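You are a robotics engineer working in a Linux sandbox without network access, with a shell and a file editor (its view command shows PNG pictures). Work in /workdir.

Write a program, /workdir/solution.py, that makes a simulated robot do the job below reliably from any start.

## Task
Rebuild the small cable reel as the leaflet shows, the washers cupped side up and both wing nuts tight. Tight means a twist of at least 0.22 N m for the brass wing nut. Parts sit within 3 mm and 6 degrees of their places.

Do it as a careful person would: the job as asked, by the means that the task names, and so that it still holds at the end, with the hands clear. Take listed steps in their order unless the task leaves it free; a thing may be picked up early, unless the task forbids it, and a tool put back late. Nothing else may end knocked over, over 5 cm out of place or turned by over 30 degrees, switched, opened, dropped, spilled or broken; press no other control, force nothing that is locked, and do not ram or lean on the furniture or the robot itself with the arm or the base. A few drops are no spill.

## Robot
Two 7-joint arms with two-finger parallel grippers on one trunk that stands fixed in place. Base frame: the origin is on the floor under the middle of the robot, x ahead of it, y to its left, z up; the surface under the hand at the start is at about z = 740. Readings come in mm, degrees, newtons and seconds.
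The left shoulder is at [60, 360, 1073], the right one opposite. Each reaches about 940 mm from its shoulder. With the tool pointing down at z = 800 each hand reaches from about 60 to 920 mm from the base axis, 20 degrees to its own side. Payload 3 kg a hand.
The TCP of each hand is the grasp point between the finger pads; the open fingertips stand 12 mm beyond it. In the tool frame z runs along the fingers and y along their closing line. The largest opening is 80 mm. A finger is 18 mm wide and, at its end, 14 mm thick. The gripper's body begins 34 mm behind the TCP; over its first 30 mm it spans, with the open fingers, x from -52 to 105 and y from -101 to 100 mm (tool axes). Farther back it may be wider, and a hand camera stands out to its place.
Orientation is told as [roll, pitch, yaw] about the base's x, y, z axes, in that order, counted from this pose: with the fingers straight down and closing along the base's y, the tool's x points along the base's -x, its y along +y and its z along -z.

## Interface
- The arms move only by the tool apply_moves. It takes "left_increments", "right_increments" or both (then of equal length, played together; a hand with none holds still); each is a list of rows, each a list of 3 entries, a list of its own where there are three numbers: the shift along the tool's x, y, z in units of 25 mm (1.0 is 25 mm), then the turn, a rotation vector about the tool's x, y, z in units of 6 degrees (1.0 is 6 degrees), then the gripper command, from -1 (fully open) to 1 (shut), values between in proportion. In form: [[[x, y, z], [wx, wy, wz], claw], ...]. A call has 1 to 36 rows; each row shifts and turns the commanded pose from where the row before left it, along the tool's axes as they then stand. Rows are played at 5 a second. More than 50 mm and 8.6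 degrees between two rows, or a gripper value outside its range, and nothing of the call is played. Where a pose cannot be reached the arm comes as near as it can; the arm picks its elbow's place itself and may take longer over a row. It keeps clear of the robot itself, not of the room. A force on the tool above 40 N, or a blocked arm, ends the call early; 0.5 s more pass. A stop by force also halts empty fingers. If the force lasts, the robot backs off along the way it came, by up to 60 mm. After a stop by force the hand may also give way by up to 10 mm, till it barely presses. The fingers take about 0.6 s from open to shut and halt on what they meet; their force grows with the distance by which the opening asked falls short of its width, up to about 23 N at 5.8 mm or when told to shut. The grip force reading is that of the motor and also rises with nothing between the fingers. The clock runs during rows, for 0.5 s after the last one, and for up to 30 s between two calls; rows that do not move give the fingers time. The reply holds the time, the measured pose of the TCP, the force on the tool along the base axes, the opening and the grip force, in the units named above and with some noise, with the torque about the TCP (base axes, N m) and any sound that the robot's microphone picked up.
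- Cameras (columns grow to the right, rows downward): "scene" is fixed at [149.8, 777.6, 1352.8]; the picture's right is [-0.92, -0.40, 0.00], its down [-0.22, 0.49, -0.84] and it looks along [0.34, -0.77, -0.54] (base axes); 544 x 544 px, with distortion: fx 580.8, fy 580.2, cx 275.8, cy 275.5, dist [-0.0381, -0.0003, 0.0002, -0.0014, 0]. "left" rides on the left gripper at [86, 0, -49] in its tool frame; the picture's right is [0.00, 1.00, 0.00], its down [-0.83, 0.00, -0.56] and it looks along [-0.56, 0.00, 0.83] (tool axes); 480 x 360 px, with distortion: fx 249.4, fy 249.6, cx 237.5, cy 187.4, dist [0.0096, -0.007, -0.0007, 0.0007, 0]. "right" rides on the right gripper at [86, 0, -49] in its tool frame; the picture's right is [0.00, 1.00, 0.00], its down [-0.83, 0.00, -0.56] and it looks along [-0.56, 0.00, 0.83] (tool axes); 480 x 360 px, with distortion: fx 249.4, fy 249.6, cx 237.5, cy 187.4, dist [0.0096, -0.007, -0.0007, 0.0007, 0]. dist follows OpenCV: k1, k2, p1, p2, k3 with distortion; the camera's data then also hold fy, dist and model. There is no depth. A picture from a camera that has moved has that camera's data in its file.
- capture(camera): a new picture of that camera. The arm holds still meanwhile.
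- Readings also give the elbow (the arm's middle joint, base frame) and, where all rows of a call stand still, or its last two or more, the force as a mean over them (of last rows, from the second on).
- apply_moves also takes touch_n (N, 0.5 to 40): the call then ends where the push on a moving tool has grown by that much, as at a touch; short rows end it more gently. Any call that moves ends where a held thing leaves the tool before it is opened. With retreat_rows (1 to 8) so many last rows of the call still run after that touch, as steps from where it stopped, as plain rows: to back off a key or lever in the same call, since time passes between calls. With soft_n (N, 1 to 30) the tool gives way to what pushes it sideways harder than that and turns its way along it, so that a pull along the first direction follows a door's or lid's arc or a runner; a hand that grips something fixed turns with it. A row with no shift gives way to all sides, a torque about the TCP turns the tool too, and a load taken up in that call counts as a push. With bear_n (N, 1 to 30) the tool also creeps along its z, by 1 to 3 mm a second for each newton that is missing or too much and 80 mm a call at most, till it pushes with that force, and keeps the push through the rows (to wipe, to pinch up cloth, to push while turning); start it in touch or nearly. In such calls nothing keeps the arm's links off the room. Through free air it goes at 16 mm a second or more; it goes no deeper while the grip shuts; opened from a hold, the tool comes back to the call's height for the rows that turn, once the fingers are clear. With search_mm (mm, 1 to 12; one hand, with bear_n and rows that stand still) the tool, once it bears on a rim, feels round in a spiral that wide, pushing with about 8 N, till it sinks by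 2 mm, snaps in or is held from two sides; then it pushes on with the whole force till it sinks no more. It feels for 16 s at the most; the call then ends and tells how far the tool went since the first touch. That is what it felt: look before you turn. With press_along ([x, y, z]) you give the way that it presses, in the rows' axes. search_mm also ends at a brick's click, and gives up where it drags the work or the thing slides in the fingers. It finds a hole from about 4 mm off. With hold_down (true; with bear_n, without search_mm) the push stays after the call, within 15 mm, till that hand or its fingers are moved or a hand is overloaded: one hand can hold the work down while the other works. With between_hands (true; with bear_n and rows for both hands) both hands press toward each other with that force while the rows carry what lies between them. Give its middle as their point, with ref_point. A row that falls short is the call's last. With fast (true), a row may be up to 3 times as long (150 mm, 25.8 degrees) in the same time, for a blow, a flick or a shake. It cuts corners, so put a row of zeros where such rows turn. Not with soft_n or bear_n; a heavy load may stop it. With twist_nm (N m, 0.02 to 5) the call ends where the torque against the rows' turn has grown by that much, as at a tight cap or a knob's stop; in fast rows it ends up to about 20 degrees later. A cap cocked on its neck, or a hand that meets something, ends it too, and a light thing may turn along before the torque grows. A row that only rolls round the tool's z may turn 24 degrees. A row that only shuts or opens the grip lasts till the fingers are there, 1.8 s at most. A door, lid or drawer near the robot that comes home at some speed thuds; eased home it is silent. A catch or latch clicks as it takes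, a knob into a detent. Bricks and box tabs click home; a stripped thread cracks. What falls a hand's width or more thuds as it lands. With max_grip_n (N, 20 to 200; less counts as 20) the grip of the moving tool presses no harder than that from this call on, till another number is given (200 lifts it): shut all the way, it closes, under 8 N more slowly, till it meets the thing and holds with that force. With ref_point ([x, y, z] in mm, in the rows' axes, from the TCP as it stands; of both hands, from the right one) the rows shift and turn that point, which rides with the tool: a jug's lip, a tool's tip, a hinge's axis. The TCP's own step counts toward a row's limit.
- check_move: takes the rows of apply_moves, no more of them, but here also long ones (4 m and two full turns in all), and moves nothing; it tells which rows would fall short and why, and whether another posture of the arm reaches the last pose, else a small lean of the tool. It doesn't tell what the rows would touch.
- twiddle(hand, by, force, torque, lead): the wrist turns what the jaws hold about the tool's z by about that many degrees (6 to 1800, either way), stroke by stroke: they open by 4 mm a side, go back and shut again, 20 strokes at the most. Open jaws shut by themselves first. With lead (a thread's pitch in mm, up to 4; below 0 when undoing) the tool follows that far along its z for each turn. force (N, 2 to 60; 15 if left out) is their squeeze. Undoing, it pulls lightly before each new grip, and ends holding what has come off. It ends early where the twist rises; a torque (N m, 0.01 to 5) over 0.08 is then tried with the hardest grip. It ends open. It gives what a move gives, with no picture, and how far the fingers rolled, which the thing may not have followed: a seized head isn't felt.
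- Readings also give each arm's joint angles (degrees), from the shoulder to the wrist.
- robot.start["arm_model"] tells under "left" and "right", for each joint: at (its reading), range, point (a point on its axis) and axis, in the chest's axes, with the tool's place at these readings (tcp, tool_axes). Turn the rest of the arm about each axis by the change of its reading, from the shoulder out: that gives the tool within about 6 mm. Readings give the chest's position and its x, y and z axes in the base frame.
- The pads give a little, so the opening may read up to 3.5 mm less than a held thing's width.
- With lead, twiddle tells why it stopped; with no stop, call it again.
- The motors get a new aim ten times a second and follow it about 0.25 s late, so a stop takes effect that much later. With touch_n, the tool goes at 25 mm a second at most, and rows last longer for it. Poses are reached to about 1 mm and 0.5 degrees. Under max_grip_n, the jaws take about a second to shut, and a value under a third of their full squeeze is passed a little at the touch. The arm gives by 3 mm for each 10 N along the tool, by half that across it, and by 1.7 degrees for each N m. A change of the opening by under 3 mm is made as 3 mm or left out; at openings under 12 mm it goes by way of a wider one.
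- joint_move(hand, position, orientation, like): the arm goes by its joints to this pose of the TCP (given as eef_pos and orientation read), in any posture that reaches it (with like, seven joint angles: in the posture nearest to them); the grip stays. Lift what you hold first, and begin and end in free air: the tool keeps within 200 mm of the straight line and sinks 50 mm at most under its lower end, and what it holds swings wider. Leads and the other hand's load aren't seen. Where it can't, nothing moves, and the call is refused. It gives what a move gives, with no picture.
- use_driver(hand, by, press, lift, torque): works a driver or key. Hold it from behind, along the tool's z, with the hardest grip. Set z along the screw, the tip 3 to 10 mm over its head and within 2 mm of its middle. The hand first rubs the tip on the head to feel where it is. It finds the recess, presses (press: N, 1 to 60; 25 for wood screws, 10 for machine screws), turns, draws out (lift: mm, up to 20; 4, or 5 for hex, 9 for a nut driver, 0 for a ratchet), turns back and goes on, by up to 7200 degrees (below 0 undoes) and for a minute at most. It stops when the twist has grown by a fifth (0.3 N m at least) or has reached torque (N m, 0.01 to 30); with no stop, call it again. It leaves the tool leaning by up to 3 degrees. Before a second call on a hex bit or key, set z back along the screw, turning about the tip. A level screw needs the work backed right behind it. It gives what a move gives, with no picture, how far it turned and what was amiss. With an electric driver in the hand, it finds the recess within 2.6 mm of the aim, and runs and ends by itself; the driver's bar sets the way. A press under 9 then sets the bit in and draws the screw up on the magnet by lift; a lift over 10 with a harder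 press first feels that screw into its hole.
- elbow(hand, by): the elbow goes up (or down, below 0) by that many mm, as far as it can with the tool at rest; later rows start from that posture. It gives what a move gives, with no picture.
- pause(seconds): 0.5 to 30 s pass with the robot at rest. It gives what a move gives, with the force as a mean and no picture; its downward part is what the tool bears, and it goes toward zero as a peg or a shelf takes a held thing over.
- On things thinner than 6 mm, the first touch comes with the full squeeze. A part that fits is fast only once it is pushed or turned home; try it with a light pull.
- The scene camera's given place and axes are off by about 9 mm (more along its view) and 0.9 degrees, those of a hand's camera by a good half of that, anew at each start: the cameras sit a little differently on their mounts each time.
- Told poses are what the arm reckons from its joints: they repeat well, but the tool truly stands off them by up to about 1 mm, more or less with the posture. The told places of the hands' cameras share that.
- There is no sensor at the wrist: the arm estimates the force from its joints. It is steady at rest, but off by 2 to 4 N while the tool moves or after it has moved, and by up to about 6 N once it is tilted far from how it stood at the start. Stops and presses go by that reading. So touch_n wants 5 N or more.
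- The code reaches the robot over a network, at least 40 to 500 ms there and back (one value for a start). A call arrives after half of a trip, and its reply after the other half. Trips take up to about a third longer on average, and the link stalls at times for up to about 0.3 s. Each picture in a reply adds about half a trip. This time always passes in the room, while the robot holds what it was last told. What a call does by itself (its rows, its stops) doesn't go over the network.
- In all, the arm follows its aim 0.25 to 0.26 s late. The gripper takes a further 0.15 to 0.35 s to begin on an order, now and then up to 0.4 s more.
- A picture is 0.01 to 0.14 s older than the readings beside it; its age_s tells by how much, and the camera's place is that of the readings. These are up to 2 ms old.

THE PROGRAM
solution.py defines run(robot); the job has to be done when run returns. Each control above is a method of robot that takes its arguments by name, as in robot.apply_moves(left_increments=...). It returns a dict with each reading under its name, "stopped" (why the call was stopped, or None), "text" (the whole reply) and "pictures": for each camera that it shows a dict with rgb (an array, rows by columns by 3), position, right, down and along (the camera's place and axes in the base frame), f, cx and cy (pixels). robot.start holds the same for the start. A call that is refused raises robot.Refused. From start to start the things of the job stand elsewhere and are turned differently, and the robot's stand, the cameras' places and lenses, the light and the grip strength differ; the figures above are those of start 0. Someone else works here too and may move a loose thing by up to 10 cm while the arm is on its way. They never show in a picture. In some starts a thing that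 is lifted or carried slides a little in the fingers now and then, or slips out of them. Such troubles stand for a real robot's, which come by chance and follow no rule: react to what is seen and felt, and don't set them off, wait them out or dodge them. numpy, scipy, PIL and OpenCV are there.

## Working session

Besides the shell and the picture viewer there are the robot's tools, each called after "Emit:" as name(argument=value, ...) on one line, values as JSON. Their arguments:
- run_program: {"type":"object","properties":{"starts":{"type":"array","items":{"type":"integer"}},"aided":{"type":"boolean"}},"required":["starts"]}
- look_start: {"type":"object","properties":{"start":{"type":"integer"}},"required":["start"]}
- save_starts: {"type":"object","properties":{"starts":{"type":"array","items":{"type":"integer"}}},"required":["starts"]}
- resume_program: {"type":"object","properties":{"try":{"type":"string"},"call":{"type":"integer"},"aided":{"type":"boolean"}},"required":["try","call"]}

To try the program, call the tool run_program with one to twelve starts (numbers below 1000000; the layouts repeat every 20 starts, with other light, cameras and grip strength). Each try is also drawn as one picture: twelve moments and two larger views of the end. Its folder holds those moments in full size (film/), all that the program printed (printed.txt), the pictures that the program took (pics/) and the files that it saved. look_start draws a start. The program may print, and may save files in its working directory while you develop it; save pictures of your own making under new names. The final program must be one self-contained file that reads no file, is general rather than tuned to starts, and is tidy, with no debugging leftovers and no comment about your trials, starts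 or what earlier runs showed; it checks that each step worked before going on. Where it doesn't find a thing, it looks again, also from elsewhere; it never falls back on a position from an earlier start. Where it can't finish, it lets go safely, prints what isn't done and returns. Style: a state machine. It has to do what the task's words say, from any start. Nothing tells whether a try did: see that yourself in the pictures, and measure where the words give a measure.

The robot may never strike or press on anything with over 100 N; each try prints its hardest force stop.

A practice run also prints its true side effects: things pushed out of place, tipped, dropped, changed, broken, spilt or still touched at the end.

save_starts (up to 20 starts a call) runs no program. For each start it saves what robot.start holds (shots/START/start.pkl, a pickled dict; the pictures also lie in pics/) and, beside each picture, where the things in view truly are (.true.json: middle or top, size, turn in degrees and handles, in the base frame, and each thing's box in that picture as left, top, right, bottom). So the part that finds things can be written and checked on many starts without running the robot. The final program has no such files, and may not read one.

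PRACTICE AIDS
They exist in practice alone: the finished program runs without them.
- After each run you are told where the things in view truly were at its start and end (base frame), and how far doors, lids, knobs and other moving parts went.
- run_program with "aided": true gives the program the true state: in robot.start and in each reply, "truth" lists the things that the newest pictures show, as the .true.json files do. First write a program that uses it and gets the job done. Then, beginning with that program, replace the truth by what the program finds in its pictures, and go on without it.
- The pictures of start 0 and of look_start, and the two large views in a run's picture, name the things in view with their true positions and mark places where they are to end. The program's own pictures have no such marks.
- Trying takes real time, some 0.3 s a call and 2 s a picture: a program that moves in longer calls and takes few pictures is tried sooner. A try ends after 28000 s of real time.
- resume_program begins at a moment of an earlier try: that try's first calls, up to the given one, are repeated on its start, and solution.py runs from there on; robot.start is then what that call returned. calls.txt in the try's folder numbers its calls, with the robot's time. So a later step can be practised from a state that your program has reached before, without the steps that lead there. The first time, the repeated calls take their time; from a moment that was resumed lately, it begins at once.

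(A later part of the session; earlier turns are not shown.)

View /workdir/m.png

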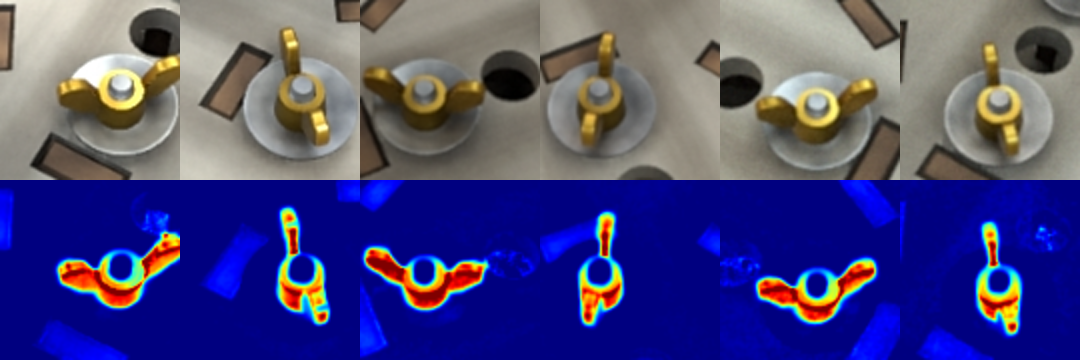

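```bash
cd /workdir && wc -l src/*.py && cat src/a_motion.py
```

```text
   353 src/a_motion.py
   294 src/b_vision.py
   395 src/c_parts.py
    99 src/c_parts2.py
   197 src/d_job.py
   211 src/e_staves.py
   146 src/f_top.py
   197 src/g_washers.py
   246 src/h_nuts.py
    49 src/i_run.py
  2187 total
"""Rebuilds the small cable reel: six staves, top flange, two washers, two wing nuts."""
import itertools
import math
from contextlib import suppress
from functools import partial

import cv2
import numpy as np
from scipy.ndimage import map_coordinates
from scipy.spatial.transform import Rotation

UP = np.array([0.0, 0.0, 1.0])
TOOL_DOWN = np.diag([-1.0, 1.0, -1.0])
CAMERA_PLACE = np.array([86.0, 0.0, -49.0])
CAMERA_AXIS = np.array([-0.562, 0.0, 0.827])
CAMERA_SLANT = 34.2
SHOULDER = {"left": np.array([60.0, 360.0, 1073.0]), "right": np.array([60.0, -360.0, 1073.0])}
FINGERTIP, FINGER_WIDTH = 12.0, 18.0
WRIST_BEHIND, WRIST_ASIDE, WRIST_RADIUS = 207.0, 88.0, 80.0
LEAST_STRETCH, EASY_STRETCH = 235.0, 690.0


class Trouble(Exception):
    """A step did not work out."""


def vec(*values):
    return np.array(values, float)


def norm(v):
    return float(np.linalg.norm(v))


def wrap(angle, period=360.0):
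    return (angle + period / 2) % period - period / 2


def heading(v):
    return math.degrees(math.atan2(v[1], v[0]))


def toward(angle):
    return vec(math.cos(math.radians(angle)), math.sin(math.radians(angle)), 0.0)


def turn(roll=0.0, pitch=0.0, yaw=0.0):
    return Rotation.from_euler("xyz", [roll, pitch, yaw], degrees=True).as_matrix()


def spin(rotvec):
    return Rotation.from_rotvec(rotvec, degrees=True).as_matrix()


def rotvec_of(matrix):
    return Rotation.from_matrix(matrix).as_rotvec(degrees=True)


def tool_axes(angles):
    return turn(*angles) @ TOOL_DOWN


def angles_of(axes, near_yaw):
    angles = Rotation.from_matrix(axes @ TOOL_DOWN).as_euler("xyz", degrees=True)
    angles[2] = near_yaw + wrap(angles[2] - near_yaw)
    return angles


def at_height(p, z):
    return vec(p[0], p[1], z)


def off_segment(p, a, b):
    """How far p is from the line between a and b."""
    part = np.clip((p - a) @ (b - a) / ((b - a) @ (b - a)), 0.0, 1.0)
    return norm(p - a - part * (b - a))


class Link:
    """The robot and its newest readings."""

    def __init__(self, robot):
        self.robot = robot
        self.reading = dict(robot.start)
        self.stopped = None

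    def call(self, name, **arguments):
        try:
            reply = getattr(self.robot, name)(**arguments)
        except self.robot.Refused as refusal:
            reply = {"stopped": f"refused: {refusal}", "text": ""}
        self.reading.update(reply)
        self.stopped = reply["stopped"]
        return reply

    def move(self, rows, **options):
        """Plays the rows of one hand or both; True if all of them ran and the last was reached."""
        for first in range(0, max(map(len, rows.values())), 36):
            reply = self.call("apply_moves", **{f"{hand.side}_increments": own[first:first + 36] for hand, own in rows.items()}, **options)
            if self.stopped:
                break
        if not self.stopped and "out of reach" in reply["text"] and any(hand.is_short for hand in rows):
            self.stopped = "out of reach"
        for hand in rows if self.stopped else ():
            hand.sync()
        return not self.stopped


class Hand:
    """One arm. Keeps the commanded pose; its yaw counts on past a full turn, as the wrist does."""

    def __init__(self, link, side):
        self.link, self.side = link, side
        self.camera_fix, self.colour_cast = np.zeros(6), np.zeros(3, np.float32)
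        self.claw = -1.0
        self.sync()
        self.mount = self.tool.inverse() @ camera_pose(link.reading["pictures"][side])

    def read(self, name):
        return np.array(self.link.reading[f"{self.side}_{name}"], float)

    @property
    def gap(self):
        return float(self.read("finger_gap"))

    @property
    def true_pos(self):
        return self.read("eef_pos")

    @property
    def true_axes(self):
        return tool_axes(self.read("orientation"))

    @property
    def tool(self):
        return Pose(self.true_pos, self.true_axes)

    @property
    def aim(self):
        return Pose(self.pos, self.axes)

    @property
    def axes(self):
        return tool_axes(self.angles)

    def bearing(self, p):
        return heading(np.asarray(p) - SHOULDER[self.side])

    def wrist_yaw(self):
        sign = 1 if self.side == "left" else -1
        return self.bearing(self.true_pos) + sign * self.read("joint angles")[6]

    def easy_yaw(self, p):
        """The yaw at which the wrist is in the middle of its range, with the tool at p."""
        return self.bearing(p) + (-45.0 if self.side == "left" else 45.0)

    def steep_yaw(self, p):
        """A yaw at which the camera can look straight down on p: for a far place it has to be on the far side of the hand."""
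        if norm((p - SHOULDER[self.side])[:2]) < 500.0:
            return self.bearing(p)
        return self.bearing(p) + (-160.0 if self.side == "left" else 160.0)

    def stretch(self, pose):
        """How far the wrist is from the shoulder with the tool in this pose."""
        along = pose.axes[:, 2]
        arm = pose.pos - WRIST_BEHIND * along - SHOULDER[self.side]
        aside = arm - (arm @ along) * along
        return norm(arm - WRIST_ASIDE * aside / max(norm(aside), 1e-6))

    def angles_for(self, pose):
        return angles_of(pose.axes, self.easy_yaw(pose.pos))

    def strain(self, *poses):
        """How awkward the worst of these tool poses is; above 100 it is hardly in reach."""
        costs = []
        for pose in poses:
            twist = abs(self.angles_for(pose)[2] - self.easy_yaw(pose.pos))
            outward = math.degrees(math.asin(pose.axes[:, 2] @ toward(self.bearing(pose.pos))))
            wrist_bend = max(0.0, 0.14 * (norm((pose.pos - SHOULDER[self.side])[:2]) - 330.0))
            stretch = max(0.0, self.stretch(pose) - 665.0)
            costs.append(2.0 * stretch + 15.0 * max(0.0, stretch - 40.0) + 0.02 * twist + 10.0 * max(0.0, twist - 143.0) + max(0.0, outward - wrist_bend))
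        return max(costs)

    @property
    def is_short(self):
        return norm(self.true_pos - self.pos) > 3.0 or norm(rotvec_of(self.true_axes.T @ self.axes)) > 2.0

    def sync(self):
        self.pos, self.angles = self.true_pos, angles_of(self.true_axes, self.wrist_yaw())

    def row_to(self, pos, angles):
        """The row that leads to this pose, which becomes the commanded one."""
        axes = self.axes
        row = [list(axes.T @ (pos - self.pos) / 25.0), list(rotvec_of(axes.T @ tool_axes(angles)) / 6.0), self.claw]
        self.pos, self.angles = np.array(pos, float), np.array(angles, float)
        return row

    def rows_to(self, pos=None, angles=None, step=40.0, count=None):
        p0, a0 = self.pos, self.angles
        shift = np.zeros(3) if pos is None else np.asarray(pos, float) - p0
        swing = np.zeros(3) if angles is None else np.asarray(angles, float) - a0
        if count is None:
            count = max(1, math.ceil(norm(shift) / step), math.ceil((abs(swing[0]) + norm(swing[1:])) / 8.3))
        return [self.row_to(p0 + shift * k / count, a0 + swing * k / count) for k in range(1, count + 1)]

    def still(self, count=1):
        return [[[0.0, 0.0, 0.0], [0.0, 0.0, 0.0], self.claw] for _ in range(count)]

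    def play(self, rows, **options):
        return self.link.move({self: rows}, **options)

    def rows_through(self, poses, step=40.0):
        return [row for pose in poses for row in self.rows_to(pose.pos, self.angles_for(pose), step)]

    def go(self, *poses, step=40.0):
        """Goes through free air by way of these poses."""
        if not self.play(self.rows_through(poses, step) + self.still(2)):
            raise Trouble(f"the {self.side} hand did not get through: {self.link.stopped}")

    def reaches(self, *poses):
        """Whether the arm would get through these poses; nothing moves."""
        before = self.pos, self.angles
        rows = [row for pose in poses for row in self.rows_to(pose.pos, self.angles_for(pose), count=36 // len(poses))]
        self.pos, self.angles = before
        reply = self.link.call("check_move", **{f"{self.side}_increments": rows})
        dbg("  check", reply["text"][:200])
        return not any("fall short" in key for key in reply)

    def led(self, pose):
        """The pose to ask for so as to get to this one, if the arm goes on lagging as it does now."""
        return Pose(pose.pos + self.pos - self.true_pos, self.axes @ self.true_axes.T @ pose.axes)

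    def steer(self, pose, step=10.0):
        self.go(self.led(pose), step=step)

    def feel(self, pose, step=4.0, force=8.0):
        """Goes slowly to the pose; False if it meets something on the way."""
        return self.play(self.rows_through([self.led(pose)], step), touch_n=force)

    def travel(self, pose, height):
        """Goes up to the height, across, and down to the pose."""
        way = [self.aim.at(height)] if self.pos[2] < height - 5 else []
        way += [self.drawn_in(pose.at(height))] if pose.pos[2] < height - 5 else []
        self.go(*way, pose)
        self.raise_elbow()

    def is_close(self, p):
        """Whether the arm has to fold up tight for this place."""
        return norm((p - SHOULDER[self.side])[:2]) < 370.0

    def raise_elbow(self):
        """An elbow that has swung far to one side may meet the robot's trunk or a wall."""
        elbow = self.read("elbow") - SHOULDER[self.side]
        leftward = np.cross(toward(self.bearing(self.tool.backed(WRIST_BEHIND).pos)), elbow)[2]
        inward = leftward if self.side == "right" else -leftward
        if inward < -50.0 or (inward > 110.0 and not self.is_close(self.pos)):
            self.link.call("elbow", hand=self.side, by=200)

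    def unwind(self, lowest):
        """Folding up winds the first and third joints against each other, after which the elbow swings wide; turns them back."""
        if abs(self.read("joint angles")[2]) > 55.0:
            self.go(self.aim.at(max(self.pos[2], lowest)))
            bearing, yaw = self.bearing(self.pos), self.angles[2]
            station = at_height(SHOULDER[self.side] + 550.0 * toward(bearing), lowest + 90.0)
            like = [bearing, 7.0, 0.0, 122.0, 0.0, 51.0, yaw - bearing if self.side == "left" else bearing - yaw]
            self.link.call("joint_move", hand=self.side, position=list(station), orientation=[0.0, 0.0, wrap(yaw)], like=like)
            self.sync()

    def drawn_in(self, pose):
        """The pose, shifted toward the shoulder if it is too far away."""
        while self.stretch(pose) > EASY_STRETCH:
            pose = pose.shifted(-5.0 * toward(self.bearing(pose.pos)))
        return pose

    def set_gap(self, gap):
        self.claw = float(np.clip(1.0 - gap / 40.0, -1.0, 1.0))

    def open_to(self, gap):
        self.set_gap(gap)
        self.play(self.still())

    def look(self):
        picture = self.link.call("capture", camera=self.side)["pictures"][self.side]
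        return View(picture, self)

    def viewpoint(self, target, distance, yaw, slant):
        """The pose from which the camera sees the target from that far, slanting that much from straight down.

        If that is too far from the shoulder or too near, the view leans toward it or away.
        """
        poses = []
        for lean in sorted(range(-16, 31, 2), key=abs):
            axes = spin(lean * np.cross(toward(self.bearing(target)), UP)) @ tool_axes((0.0, CAMERA_SLANT - slant, yaw))
            poses.append(Pose(target - axes @ (distance * CAMERA_AXIS + CAMERA_PLACE), axes))
        return self.drawn_in(min(poses, key=lambda pose: max(0.0, LEAST_STRETCH - self.stretch(pose), self.stretch(pose) - EASY_STRETCH)))

    def look_at(self, target, distance, yaw, slant, height=None):
        pose = self.viewpoint(target, distance, yaw, slant)
        self.travel(pose, pose.pos[2] if height is None else height)
        return self.look()


class Pair:
    """Both open hands at opposite sides of a flange's rim; they move as if the flange were between them."""

    def __init__(self, hands, grips, flange, spread, half_turn):
        self.hands, self.grips, self.half_turn = hands, grips, half_turn
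        self.link = hands[0].link
        self.aim, self.spread = flange, spread

    def tools(self, flange, spread):
        apart = spread * toward(heading(self.grips[0].pos - self.grips[1].pos))
        return [flange @ self.grips[0].shifted(apart), flange @ self.grips[1].shifted(-apart)]

    def middle(self, places):
        """Where the flange is with the tools at these places."""
        tools = [tool.pos for tool in self.tools(self.aim, self.spread)]
        swing = wrap(heading(places[0] - places[1]) - heading(tools[0] - tools[1]))
        return self.aim.shifted(np.mean(places, 0) - np.mean(tools, 0)).turned(swing)

    @property
    def flange(self):
        return self.middle([hand.true_pos for hand in self.hands])

    @property
    def squeeze(self):
        """By how much each hand is kept from coming nearer to the other."""
        left, right = self.hands
        return (norm(left.true_pos - right.true_pos) - norm(left.pos - right.pos)) / 2

    def led(self, flange):
        """The pose to ask for so as to get the flange there, if the arms go on lagging as they do now."""
        return flange.shifted(self.aim.pos - self.flange.pos).turned(wrap(self.aim.yaw - self.flange.yaw))

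    def carry(self, *flanges, spread=None, step=15.0, **options):
        """True if the hands got there."""
        rows = {hand: [] for hand in self.hands}
        for flange in flanges:
            shift, swing = flange.pos - self.aim.pos, wrap(flange.yaw - self.aim.yaw)
            widen = 0.0 if spread is None else spread - self.spread
            count = max(1, math.ceil(max(norm(shift), abs(widen), 3.0 * abs(swing)) / step))
            for part in np.arange(1, count + 1) / count:
                between = Pose(self.aim.pos + part * shift, yaw=self.aim.yaw + part * swing)
                for hand, tool in zip(self.hands, self.tools(between, self.spread + part * widen)):
                    rows[hand].append(hand.row_to(tool.pos, angles_of(tool.axes, hand.angles[2])))
            self.aim, self.spread = flange, self.spread + widen
        if not self.link.move({hand: own + hand.still(2) for hand, own in rows.items()}, **options):
            self.aim = self.flange
        return not self.link.stopped

    def go(self, *flanges, **options):
        if not self.carry(*flanges, **options):
            raise Trouble(f"the hands did not get through: {self.link.stopped}")
```

```bash
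cd /workdir && cat src/h_nuts.py src/i_run.py && cat dev/main.py dev/build.sh
```

```text
    # ------------------------------------------------------------ wing nuts

    def find_nut(self):
        for view in self.searching():
            relief = self.relief()
            places = [relief.hit(view, pixel, 8.0) for pixel, _ in brass_patches(view, 40)]
            places = [p for p in places if not self.is_on_bolt(p, self.nuts_on) and p[0] < self.base.pos[0] + 260.0]
            dbg("  nuts", places)
            if places:
                places.sort(key=lambda p: norm(p - self.stand_top))
                self.place, self.beside = places[0], [disc(p + 14 * UP, NUT_SPAN / 2) for p in places[1:]]
                return "take_nut"
        raise Trouble("no wing nut is to be seen")

    def nut_grips(self, nut):
        """Ways to take the nut from above: cost, tool pose, width, opening, how far the fingers reach past it, and the next state."""
        hand, relief = self.right, self.relief(*self.beside)
        tips = ((-NUT_SPAN / 2, 0, WING_TIP_HEIGHT), (NUT_SPAN / 2, 0, WING_TIP_HEIGHT))
        leans = (0, -8, -14, -20, -26) if nut.tilt > 12 else (0,)
        ways = [(tips, 9.0, offset, roll, lean, 2 * abs(offset) + 10 * (1 - roll)) for offset in (0, -4, 4) for roll in (1.0, 0.5, 0.0) for lean in leans]
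        if 70 < nut.tilt < 105:
            ways += [(((0, 0, 0), (0, 0, 16.5)), spare, 0, 0.0, 0, 36 - spare) for spare in (16.0, 11.0)]
        if nut.tilt > 30:
            ways += [(((side * 20.3, 0, 14.2), (side * 12.0, 0, 20.4)), 9.0, 0, 0.0, 0, 45) for side in (-1, 1)]
        for (ends, spare, offset, roll, lean, bother), flip in itertools.product(ways, (90, -90)):
            a, b = nut.out(ends)
            axes = tool_axes((0, 0, heading(b - a) + flip))
            along = (b - a) @ axes
            axes = axes @ turn(roll=np.clip(roll * math.degrees(math.atan(along[2] / along[1])), -35, 35)) @ turn(pitch=lean)
            width, askew = np.abs((b - a) @ axes)[1:]
            deepest = Pose((a + b) / 2, axes) @ Pose((offset, 0, askew / 2 + 10.0 - FINGERTIP))
            depth = next((d for d in np.arange(10.0, 2.4, -0.5) if relief.room(deepest.backed(10.0 - d), width, width + spare) >= 0), None)
            if depth is None:
                continue
            errand, pitch = "lay_nut", upright_pitch(nut.axes[:, 2] @ axes)
            if ends is tips and -20 < pitch < STEEPEST_PITCH + 26:
                errand = "set_nut" if nut.tilt < 12 else "stand_nut"
                bother += 0.8 * max(0.0, pitch - STEEPEST_PITCH - 10)
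            tool = deepest.backed(10.0 - depth)
            cost = bother + 70 * (errand == "lay_nut") + 0.2 * abs(lean) + 2 * askew - 6 * min(depth, 6.0) + hand.strain(tool)
            yield cost, tool, width, width + spare, depth, errand

    def take_nut(self):
        hand = self.right
        nut = find_nut([self.close_view(self.place, yaw) for yaw in (-45, 45)], self.place)
        grips = list(self.nut_grips(nut))
        if not grips:
            raise Trouble("there is no room to take the wing nut")
        cost, tool, width, opening, depth, errand = min(grips, key=lambda grip: grip[0])
        dbg("  nut grip", cost, tool.pos, 180 - tool.tilt, width, depth, errand)
        hand.set_gap(opening)
        self.go_over(hand, tool.backed(32))
        seen, misfit = fit_nut([Silhouette(hand.look(), nut.out(NUT_MIDDLE), 10.0)], nut, (1, 1, 1, 2, 2, 2))
        dbg("  nut seen", seen.pos - nut.pos, misfit)
        if misfit > 0.6:
            raise Trouble("the wing nut is not where it was")
        seen = seen if misfit < 0.2 else nut
        tool = tool.shifted(at_height(seen.out(NUT_MIDDLE) - nut.out(NUT_MIDDLE), 0))
        hand.steer(tool.backed(depth + 16))
        hand.feel(tool.backed(-1.0 if depth < 5 else 0.7), 2.0, 5.0)
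        dbg("  down", hand.true_pos - tool.pos)
        if hand.true_pos[2] > tool.pos[2] + max(2.0, depth - 2.0):
            raise Trouble("the fingers met something over the wing nut")
        self.grip(hand, seen, width, errand)
        dbg("  gap", hand.gap)
        hand.go(hand.aim.backed(10), hand.aim.backed(10).raised(15), step=10)
        return errand

    def close_view(self, place, yaw):
        hand, relief = self.right, self.relief()
        tool = hand.viewpoint(place, 150, hand.easy_yaw(place) + yaw, 30)
        while relief.room(tool, hand.gap) < 10.0:
            tool = tool.shifted(-10.0 * tool.axes @ CAMERA_AXIS)
        self.go_over(hand, tool)
        return hand.look()

    def sight_held_nut(self, view):
        """Corrects the nut's place in the hand, if enough of it shows."""
        guess = view.tool @ self.held
        if view.hand.gap < 3.0:
            raise Trouble("the wing nut has left the fingers")
        if self.width > NUT_SPAN - 5.0:
            nut, misfit = fit_nut([Silhouette(view, guess.out(NUT_MIDDLE), 20.0)], guess, (2, 2, 2, 8, 8, 8) if guess.tilt > 12 else (1, 1, 1, 1, 1, 1))
            held = view.tool.inverse() @ nut
            dbg("  held nut", held.pos, held.axes[:, 2], held.axes[:, 0], misfit)
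            if misfit < 0.35:
                self.held = held

    def lay_nut(self):
        """Lays the nut on the stand with its lower wing over the edge, where the fingers get at the tips of both wings."""
        hand, relief = self.right, self.relief()
        self.sight_held_nut(hand.look())
        bore = TOOL_DOWN @ self.held.axes[:, 2]
        axes = spin(np.cross(bore, UP) / norm(np.cross(bore, UP)) * np.clip(-math.degrees(math.asin(bore[2])), -30, 30)) @ TOOL_DOWN
        plans = []
        for yaw in range(0, 360, 10):
            tool = Pose((0, 0, 0), turn(yaw=yaw) @ axes)
            nut = tool @ self.held
            wing = -np.sign(nut.axes[2, 0]) * nut.axes[:, 0]
            tool = tool.shifted(self.stand_top + (STAND_RADIUS - 12.5) * toward(heading(wing)) + 8 * UP - nut.out((0, 0, 14)))
            down = -np.sign(nut.axes[2, 1]) * nut.axes[:, 1]
            regrip = np.c_[nut.axes[:, 2], np.cross(down, nut.axes[:, 2]), down] @ turn(pitch=-20)
            regrip = Pose((tool @ self.held).out((0, 0, WING_TIP_HEIGHT)), regrip)
            plans.append((2 * hand.strain(regrip) + max(0.0, -5.0 - relief.room(regrip, 50.0)), tool))
        return self.put_nut_on_stand(plans)

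    def put_nut_on_stand(self, plans):
        self.place = self.lower_onto_stand(plans, NUT_PARTS[0], np.vstack(NUT_PARTS)).out(NUT_MIDDLE)
        return "take_nut"

    def stand_nut(self):
        self.sight_held_nut(self.right.look())
        return self.put_nut_on_stand(self.tipping_plans(min(STEEPEST_PITCH, upright_pitch(self.held.axes[:, 2])), 20.0))

    def set_nut(self):
        hand, number = self.right, min({0, 1} - set(self.nuts_on))
        yaw = hand.easy_yaw(self.base.pos) + 15
        self.held = Pose(self.held.pos, [[0, 1, 0], [1, 0, 0], [0, 0, -1]])
        self.sight_held_nut(hand.look())
        self.go_over(hand, self.over_bolt(number, 28, yaw))
        view = hand.look()
        self.sight_held_nut(view)
        self.sight_reel(view, [block(view.tool @ self.held, (-20, -9, -1), (20, 9, 22))])
        hand.steer(self.over_bolt(number, 12, yaw))
        self.slip_over(hand, lambda rise: self.over_bolt(number, rise, yaw), 3.0, -2.0, -4.0, 5.0)
        hand.feel(self.over_bolt(number, -9, yaw), 1.0, 5.0)
        dbg("  nut off", (hand.tool @ self.held).pos - self.bolt_tip(number))
        self.release(hand, 14.0)
        self.nuts_on.append(number)
        return "run_down"

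    def sight_nut_on_bolt(self, number):
        """Where the nut is on its bolt, and which way its wings point."""
        hand, tip = self.right, self.bolt_tip(number)
        hand.set_gap(NUT_SPAN + 14)
        views = [self.close_view(tip, yaw) for yaw in (-40, 50)]
        self.sight_reel(views[1])
        tip = self.bolt_tip(number)
        silhouettes = [Silhouette(view, tip, 20.0) for view in views]
        guess = min((Pose(tip - 11 * UP, yaw=yaw) for yaw in range(0, 180, 15)), key=lambda nut: nut_misfit(silhouettes, nut))
        nut, misfit = fit_nut(silhouettes, guess, (1, 1, 5, 1, 1, 20))
        dbg("  nut on bolt", nut.pos - tip, nut.tilt, nut.yaw, misfit)
        if misfit > 0.9 or norm((nut.pos - tip)[:2]) > 3.0:
            raise Trouble("the wing nut is not on its bolt")
        return Pose(at_height((tip + nut.pos) / 2, nut.pos[2]), yaw=nut.yaw)

    def clamp_nut(self, hand, foot, yaw):
        """Takes the nut by its barrel, so that the fingers' edges drive the wings, and bears down on it."""
        tool = Pose(foot + (FINGERTIP + 6.0) * UP, tool_axes((0, 0, yaw)))
        hand.go(tool)
        hand.steer(tool)
        hand.open_to(0)
        if abs(hand.gap - 14.5) > 3:
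            raise Trouble("the fingers are not on the nut's barrel")
        self.bear_down(hand)

    def bear_down(self, hand):
        """Presses the reel on the table, so that it does not turn with the nut."""
        for _ in range(6):
            lack = PRESS - hand.read("ft_force")[2]
            if lack < 3.0:
                return
            hand.play(hand.rows_to(hand.pos - lack / ARM_STIFFNESS * UP, count=2) + hand.still(2))
        raise Trouble("the fingers do not bear on the nut")

    def let_go_of_nut(self, hand):
        hand.play(hand.rows_to(at_height(hand.pos, hand.true_pos[2])) + hand.still(1))
        hand.open_to(NUT_SPAN + 14)

    def follow_reel(self, hand):
        """Keeps track of the reel while the hand is at a nut; gives its yaw."""
        seen, share = fit(Flange(), [hand.look()], self.reel, (4, 4, 0.5, 0, 0, 6), (14, 8, 4, 2, 1.5), [block(self.reel, (-55, -21, 0), (55, 21, 24))])
        dbg("  swing", seen.pos - self.reel.pos, wrap(seen.yaw - self.reel.yaw), share)
        if share < 0.4:
            raise Trouble("the reel has slipped")
        self.base = seen.at(self.base.pos[2])
        return seen.yaw

    def twist_home(self, hand, end):
        """Turns the nut on in short steps, no farther than to the end or while it runs freely; gives the twist that it takes.

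        A nut that drags the pressed reel round with it takes a firm twist, whatever the arm feels.
        """
        twists, yaws = [0.0, 0.0], [self.follow_reel(hand)]
        while hand.angles[2] > end + 1 and (len(twists) < 6 or np.mean(twists[-4:]) > SNUG_TWIST):
            self.bear_down(hand)
            hand.play(hand.rows_to(angles=hand.angles - (0, 0, min(5, hand.angles[2] - end)), count=2) + hand.still(2))
            twists.append(hand.read("torque")[2] - np.mean(self.idle_twists))
            dbg("  twist", twists[-1], hand.read("ft_force"))
            yaws.append(self.follow_reel(hand))
            if np.median(twists[-3:]) >= FIRM_TWIST or (wrap(yaws[-3:][0] - yaws[-1]) > 4.0 and max(twists[-3:]) > SNUG_TWIST):
                return FIRM_TWIST
        return np.median(twists[-3:])

    def screw(self, number, twist):
        """Turns the nut, half a turn at a time, till it is tight; twist is what it is thought to take now."""
        hand = self.right
        nut = self.sight_nut_on_bolt(number)
        seat = self.base.pos[2] + NUT_SEAT
        height = max(nut.pos[2], seat)
        easy = hand.easy_yaw(nut.pos)
        start = easy + 70 + wrap(nut.yaw + 5 - easy - 70, 180)
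        offset = at_height(nut.pos - self.bolt_tip(number), 0)
        self.go_over(hand, Pose(at_height(nut.pos, height + 50), tool_axes((0, 0, start))))
        for _ in range(20):
            self.clamp_nut(hand, at_height(self.bolt_tip(number) + offset, height), start)
            self.idle_twists.append(hand.read("torque")[2])
            end = max(start - 180, easy - 150)
            while twist < FIRM_TWIST and hand.angles[2] > end + 1:
                count = math.ceil((hand.angles[2] - end) / (15 if height > seat + 3.0 else 6))
                if twist > SNUG_TWIST or not hand.play(hand.rows_to(angles=(0, 0, end), count=count) + hand.still(2), twist_nm=0.3):
                    twist = self.twist_home(hand, end)
            dbg("  stroke", _, hand.true_pos, hand.read("ft_force"), hand.read("torque")[2], hand.gap)
            self.let_go_of_nut(hand)
            if twist >= FIRM_TWIST:
                hand.go(hand.aim.raised(45))
                return
            start, height = end + 180, max(height - THREAD_LEAD / 2, seat)
        raise Trouble("the nut does not come down")

    def check_nut_is_down(self, number):
        if self.sight_nut_on_bolt(number).pos[2] > self.base.pos[2] + NUT_SEAT + 2.5:
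            raise Trouble("a wing nut stands above its washer")

    def run_down(self):
        number = min(set(self.nuts_on) - set(self.nuts_tight))
        self.screw(number, 0.0)
        self.locate_reel(self.right)
        self.check_nut_is_down(number)
        self.nuts_tight.append(number)
        return self.next_small_part()

    def tighten(self):
        """Tries both nuts again, with the fingers clear of the washers and the reel drawn together."""
        for number in self.nuts_tight:
            self.screw(number, FIRM_TWIST / 2)
        return "finish"

    def finish(self):
        self.locate_reel(self.right)
        for number in (0, 1):
            self.check_nut_is_down(number)
        self.rest(self.right)
        print("The reel is rebuilt and both wing nuts are tight.")
        return None

    # ------------------------------------------------------------ giving up

    @property
    def progress(self):
        return sum(map(bool, (self.top, self.base, self.top_on))) + sum(map(len, (self.filled, self.washers_on, self.nuts_on, self.nuts_tight)))

    def set_down(self):
        """Lowers whatever a hand still holds onto its board, and lets go there."""
        if self.held:
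            hand, spot = (self.right, self.stand_top) if self.top_on else (self.left, self.rack.pos)
            tool = Pose(spot + FINGERTIP * UP, tool_axes((0, 0, hand.easy_yaw(spot))))
            hand.travel(hand.drawn_in(tool.at(TURNING_HEIGHT)), TURNING_HEIGHT)
            hand.feel(tool)
            self.release(hand, 20.0)

    def give_up(self):
        for step in (self.put_top_back, self.set_down, *(partial(move, hand) for move in (self.back_off, self.rest) for hand in (self.left, self.right))):
            with suppress(*SETBACKS):
                step()
        undone = [(6 - len(self.filled), "stave(s) to set"), (1 - self.top_on, "top flange to put on"), (2 - len(self.washers_on), "washer(s) to lay"),
                  (2 - len(self.nuts_tight), "wing nut(s) to tighten"), (1, "last check to pass")]
        print("Not done:", ", ".join(f"{count} {what}" for count, what in undone if count))


SETBACKS = (Trouble, ValueError, ArithmeticError, cv2.error)
AFTER_TROUBLE = {
    "find_top": ("find_top",),
    "find_base": ("find_base",),
    "check_staves": ("check_staves", "find_rack", "take_stave", "set_stave", "find_stave", "fetch_stave", "rack_stave", "drag_stave"),
    "check_top": ("check_top", "take_top", "set_top"),
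    "check_small_parts": ("check_small_parts", "put_down", "find_washer", "take_washer", "set_washer", "tip_washer", "flip_washer",
                          "find_nut", "take_nut", "lay_nut", "stand_nut", "set_nut", "run_down", "tighten", "finish"),
}
MOST_STEPS_WITHOUT_PROGRESS = 45


def run(robot):
    job, state = Job(robot), "find_top"
    best, steps = 0, 0
    while state and steps < MOST_STEPS_WITHOUT_PROGRESS:
        try:
            state = getattr(job, state)()
        except SETBACKS as trouble:
            print(f"{state}: {trouble}")
            state = next(check for check, states in AFTER_TROUBLE.items() if state in states)
        best, steps = max(best, job.progress), 0 if job.progress > best else steps + 1
    if state:
        job.give_up()

def run(robot):
    import traceback
    job, state = _make(robot, SAVED)
    state, troubles = START_AT or state or "find_top", 0
    best, steps = 0, 0
    while state and state != STOP_AT and steps < MOST_STEPS_WITHOUT_PROGRESS and troubles <= MAX_TROUBLES:
        _note(job, state)
        try:
            state = getattr(job, state)()
        except SETBACKS as t:
            if not isinstance(t, Trouble): dbg(traceback.format_exc()); print('BUG', repr(t))
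            dbg('TROUBLE', state, t); print('TROUBLE', state, _n[0], str(t)[:80])
            troubles += 1
            state = next(check for check, states in AFTER_TROUBLE.items() if state in states)
        best, steps = max(best, job.progress), 0 if job.progress > best else steps + 1
    _note(job, state); print('END', state)
    if state and state != STOP_AT: job.left.look(); job.right.look(); job.give_up()
    if state is None: job.right.look_at(job.reel.pos, 200, 0, 40); job.rest(job.right)
START_AT = None
MAX_TROUBLES = 6
#!/bin/bash
# usage: build.sh [stop_state] [state file] [extra dev file]
cd /workdir
{ cat src/*.py dev/hooks.py; echo "STOP_AT = '${1}'"; if [ -n "$2" ]; then echo "SAVED = $(cat $2)"; else echo "SAVED = None"; fi; cat dev/main.py; [ -n "$3" ] && cat $3; } > solution.py
python3 -m py_compile solution.py && echo built
```

```bash
cd /workdir && cat src/d_job.py
```

```text
# ---------------------------------------------------------------- the job

BASE_FACE = TABLE + BASE_HEIGHT
BOARD_FACE = TABLE + BOARD_HEIGHT
LOOSE_FACE = TABLE + STAND_HEIGHT + FLANGE_THICKNESS
REEL_HEIGHT = STAVE_BODY + FLANGE_THICKNESS
STAVE_LIFT = BOLT_LENGTH + TENON_LENGTH + 18.0
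CLEAR_HEIGHT = BASE_FACE + BOLT_LENGTH + 45.0
TURNING_HEIGHT = CLEAR_HEIGHT + 70.0
TOP_TRAVEL = BASE_FACE + BOLT_LENGTH + FLANGE_THICKNESS + 20.0
NUT_SEAT = BOLT_LENGTH - 15.0
RIM_REACH = math.sqrt(FLANGE_RADIUS ** 2 - 40.0 ** 2)
PRESS, ARM_STIFFNESS = 22.0, 2.7
THREAD_LEAD, SNUG_TWIST, FIRM_TWIST = 1.25, 0.15, 0.40
STEEPEST_PITCH = 56.0
CAMERA_FREEDOM = (6, 6, 6, 1, 1, 1)
REST = {"left": Pose((420, 340, 1030), TOOL_DOWN), "right": Pose((420, -330, 1030), TOOL_DOWN)}
LOOKOUTS = {"left": [(550, 170), (600, 0), (550, 330), (720, 150), (420, 50)],
            "right": [(550, -270), (700, -270), (430, -300), (550, -100)]}
RACK_LOOKOUTS = [(550, 300), (700, 280), (430, 280), (550, 420), (550, 170)]
SEARCH = np.array([radius * toward(angle) for radius, step in ((0.0, 360), (0.9, 90), (1.7, 45)) for angle in range(0, 360, step)])


def between(a, b):
    return Pose((a.pos + b.pos) / 2, yaw=a.yaw + wrap(b.yaw - a.yaw) / 2)


def upright_pitch(axis):
    """The hand's pitch at which this axis, given in the tool's frame, points up."""
    return math.degrees(math.atan2(axis[0], -axis[2]))


def rim_grip(direction, lean, sink):
    """The pose, on a flange, of an open hand whose fingers lie against the rim and reach that far under it."""
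    axes = tool_axes((0, -lean, direction + 180))
    return Pose(RIM_REACH * toward(direction) - FLANGE_THICKNESS * UP - axes @ (-FINGER_WIDTH / 2, 0, FINGERTIP - sink), axes)


class Job:
    """The state machine: each state is a method that gives the name of the next one."""

    def __init__(self, robot):
        self.link = Link(robot)
        self.left, self.right = Hand(self.link, "left"), Hand(self.link, "right")
        self.base = self.top = self.rack = self.tray = self.stand = self.pair = None
        self.stock, self.filled, self.top_on = [], [], False
        self.washers_on, self.nuts_on, self.nuts_tight = [], [], []
        self.held = self.errand = self.fallen = None
        self.width, self.place, self.beside, self.idle_twists = 0.0, None, [], []

    # ------------------------------------------------------------ shared means

    def lookouts(self, hand, first=None):
        for x, y in ([] if first is None else [first[:2]]) + LOOKOUTS[hand.side]:
            yield hand.look_at(vec(x, y, TABLE), 436, 0, 20)

    def rest(self, hand):
        hand.travel(REST[hand.side], CLEAR_HEIGHT + 60)

    def relief(self, *others):
        """All that is known to stand on the table, and behind it a slope where the leaflet may lean."""
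        solids = [disc(self.base.pos, FLANGE_RADIUS + 1), *others]
        solids += [disc(self.reel.pos if self.top_on else self.top.pos, FLANGE_RADIUS + 1)]
        solids += [disc(self.bolt_tip(k), 5.0) for k in (0, 1)]
        solids += [disc(self.bolt_tip(k) - 12 * UP, WASHER_RADIUS + 1) for k in self.washers_on]
        solids += [disc(self.bolt_tip(k) + 13 * UP, NUT_SPAN / 2 + 1) for k in self.nuts_on]
        staves = [slot_pose(self.base, k) for k in self.filled if not self.top_on] + [rack_poses(self.rack)[k] for k in self.stock]
        solids += [slab(stave, 7.5, 24.5, STAVE_BODY + TENON_LENGTH) for stave in staves]
        solids += [slab(self.rack, 151, 111)] + [slab(self.rack @ Pose((x, 0, 0)), 18, 103, RACK_HEIGHT) for x in (-60, 60)]
        if self.tray:
            solids += [slab(self.tray, 151.5, 111.5), disc(self.stand_top, STAND_RADIUS + 1.5)]
            solids += [disc(self.tray.out((PEG_ROW, y, PEG_HEIGHT)), 7.0) for y in PEG_PLACES]
        behind = max(self.base.pos[0] + 175.0, max(solid[:, 0].max() for solid in solids) + 15.0)
        solids += [slab(Pose((behind + 90.0, self.base.pos[1], TABLE)), 90.0 - 0.5 * rise, 360.0, rise + 50.0) for rise in range(0, 160, 50)]
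        return Relief(solids)

    @property
    def reel(self):
        """Where the top flange belongs."""
        return self.base.raised(REEL_HEIGHT)

    @property
    def stand_top(self):
        return self.tray.out((STAND_PLACE, 0, STAND_HEIGHT - BOARD_HEIGHT))

    def bolt_tip(self, number):
        return bolt_pose(self.base, number).pos + BOLT_LENGTH * UP

    def grip(self, hand, thing, width, errand):
        """Shuts the fingers on the thing; errand is the state that is to carry it on."""
        hand.open_to(0)
        if not width - 5.0 < hand.gap < width + 2.5:
            raise Trouble(f"the fingers are {hand.gap:.0f} mm apart, not {width:.0f} mm")
        self.held, self.width, self.errand = hand.tool.inverse() @ thing, width, errand

    def sight_held(self, view, model, freedom, least_share, blocks=()):
        """Corrects the thing's place in the fingers, where it may have slid down; False if it does not show."""
        guesses = [(view.tool @ self.held).raised(-slide) for slide in (0, 3, 6, 9, 12)]
        thing, share = best_fit(model, [view], guesses, freedom, (4, 2, 1.5), blocks)
        dbg("  held seen", guesses[0].into(thing.pos), rotvec_of(guesses[0].axes.T @ thing.axes), round(share, 2))
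        if share > least_share:
            self.held = view.tool.inverse() @ thing
        return share > least_share

    def release(self, hand, extra=10.0):
        hand.open_to(self.width + extra)
        self.held = None

    def back_off(self, hand):
        """Lifts the hand clear; unless it still carries something, it opens first."""
        hand.play(hand.still(3))
        if self.held is None or hand.gap < 3.0:
            self.held = None
            hand.open_to(hand.gap + 14.0)
        if self.top_on:
            hand.unwind(CLEAR_HEIGHT)
        hand.go(hand.drawn_in(hand.aim.at(max(hand.pos[2], TURNING_HEIGHT))), step=15)
        if self.held is None:
            hand.set_gap(80)

    def slip_over(self, hand, pose_at, above, enough, below, force, spread=1.0):
        """Lowers the held thing from above to below; where it meets an edge before it is low enough, tries beside that place."""
        for offset in spread * SEARCH:
            hand.steer(pose_at(above).shifted(offset))
            hand.feel(pose_at(below).shifted(offset), 1.5, force)
            dbg("  off", hand.true_pos - pose_at(below).pos)
            if hand.gap < self.width - 5.0:
                raise Trouble("the part has left the fingers")
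            if hand.true_pos[2] < pose_at(enough).pos[2]:
                return
            hand.go(hand.aim.at(pose_at(above).pos[2]))
        raise Trouble("the part does not slip into its place")

    def locate_reel(self, hand):
        """Finds the reel anew; gives a view of it from straight above, or past the stave that the hand holds."""
        rise, model = (REEL_HEIGHT, Flange()) if self.top_on else (0.0, OpenReel(self.filled))
        blind = self.held is not None and not self.top_on
        for distance, side in ((330, 1), (330, -1), (440, 1), (330, -1)):
            face, yaw = self.base.raised(rise), hand.steep_yaw(self.base.pos)
            view = hand.look_at(face.pos + 180.0 * blind * side * toward(yaw + 90), distance - rise / 2, yaw, 4, TURNING_HEIGHT + 50 * blind)
            seen = find_flange(view, face, 260.0, model, stave_blocks(view.tool @ self.held) if blind else ())
            dbg("  reel located", seen and (seen.pos - face.pos, wrap(seen.yaw - face.yaw)))
            if seen:
                self.base = seen.at(self.base.pos[2])
                if norm(self.base.pos[:2] - face.pos[:2]) < 25.0:
                    return view
        raise Trouble("the reel is not to be seen")

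    # ------------------------------------------------------------ first look

    def calibrate(self, hand, flange, first_view, stations):
        """Corrects the place and the colours of the hand's camera, from several views of a flange."""
        bearing = hand.bearing(flange.pos)
        views = [first_view] + [hand.look_at(flange.pos, distance, bearing + yaw, slant) for yaw, slant, distance in stations]
        flange = agree(views, flange)
        flange, share = fit(Flange(), views, flange, (20, 20, 10, 0, 0, 10), (10, 6, 3, 2, 1.5), camera_freedom=CAMERA_FREEDOM)
        if share < 0.55:
            hand.camera_fix = np.zeros(6)
            raise Trouble(f"the views of the {hand.side} camera do not agree")
        ring = disc(flange.pos, 82.0)
        grey = np.array([np.median([views[-1].sample(views[-1].log[..., c], ring)]) for c in range(3)], np.float32)
        hand.colour_cast = hand.colour_cast + grey - grey.mean()
        return flange, views

    def locate_top(self):
        """The loose flange, on its stand or off it, and the view that shows it."""
        for view in self.lookouts(self.right, self.top and self.top.pos):
            for height in (LOOSE_FACE, BOARD_FACE + FLANGE_THICKNESS):
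                top = find_flange(view, Pose((600, -250, height)), 420.0)
                if top and top.pos[1] < (self.base.pos[1] if self.base else 0.0) - 120.0:
                    return top, view
        raise Trouble("the loose flange is not to be seen")

    def find_top(self):
        top, view = self.locate_top()
        top, views = self.calibrate(self.right, top, view, ((-30, 15, 240), (30, 42, 260), (140, 22, 230)))
        top = along_holes(views[1:], top)
        self.top, share = fit(Flange(holes=True), views, top, (20, 20, 10, 0, 0, 10), (2, 1.5), camera_freedom=CAMERA_FREEDOM)
        dbg("top", self.top.pos, self.top.yaw, share, self.right.camera_fix, self.right.colour_cast)
        self.stand = self.top.pos
        self.rest(self.right)
        return "find_base"

    def find_base(self):
        for view in self.lookouts(self.left):
            base = find_flange(view, Pose((600, 50, BASE_FACE)), 420.0)
            if base and norm(base.pos - self.top.pos) > 150.0:
                break
        else:
            raise Trouble("the bolted flange is not to be seen")
        base, views = self.calibrate(self.left, base, view, ((-140, 22, 260), (-20, 42, 290), (30, 15, 270)))
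        base = along_bolts(views[1:], base)
        self.base, share = fit(Flange(), views, base, (20, 20, 10, 0, 0, 10), (2, 1.5), bolt_blocks(base), CAMERA_FREEDOM)
        dbg("base", self.base.pos, self.base.yaw, share, self.left.camera_fix)
        return "find_rack"
```

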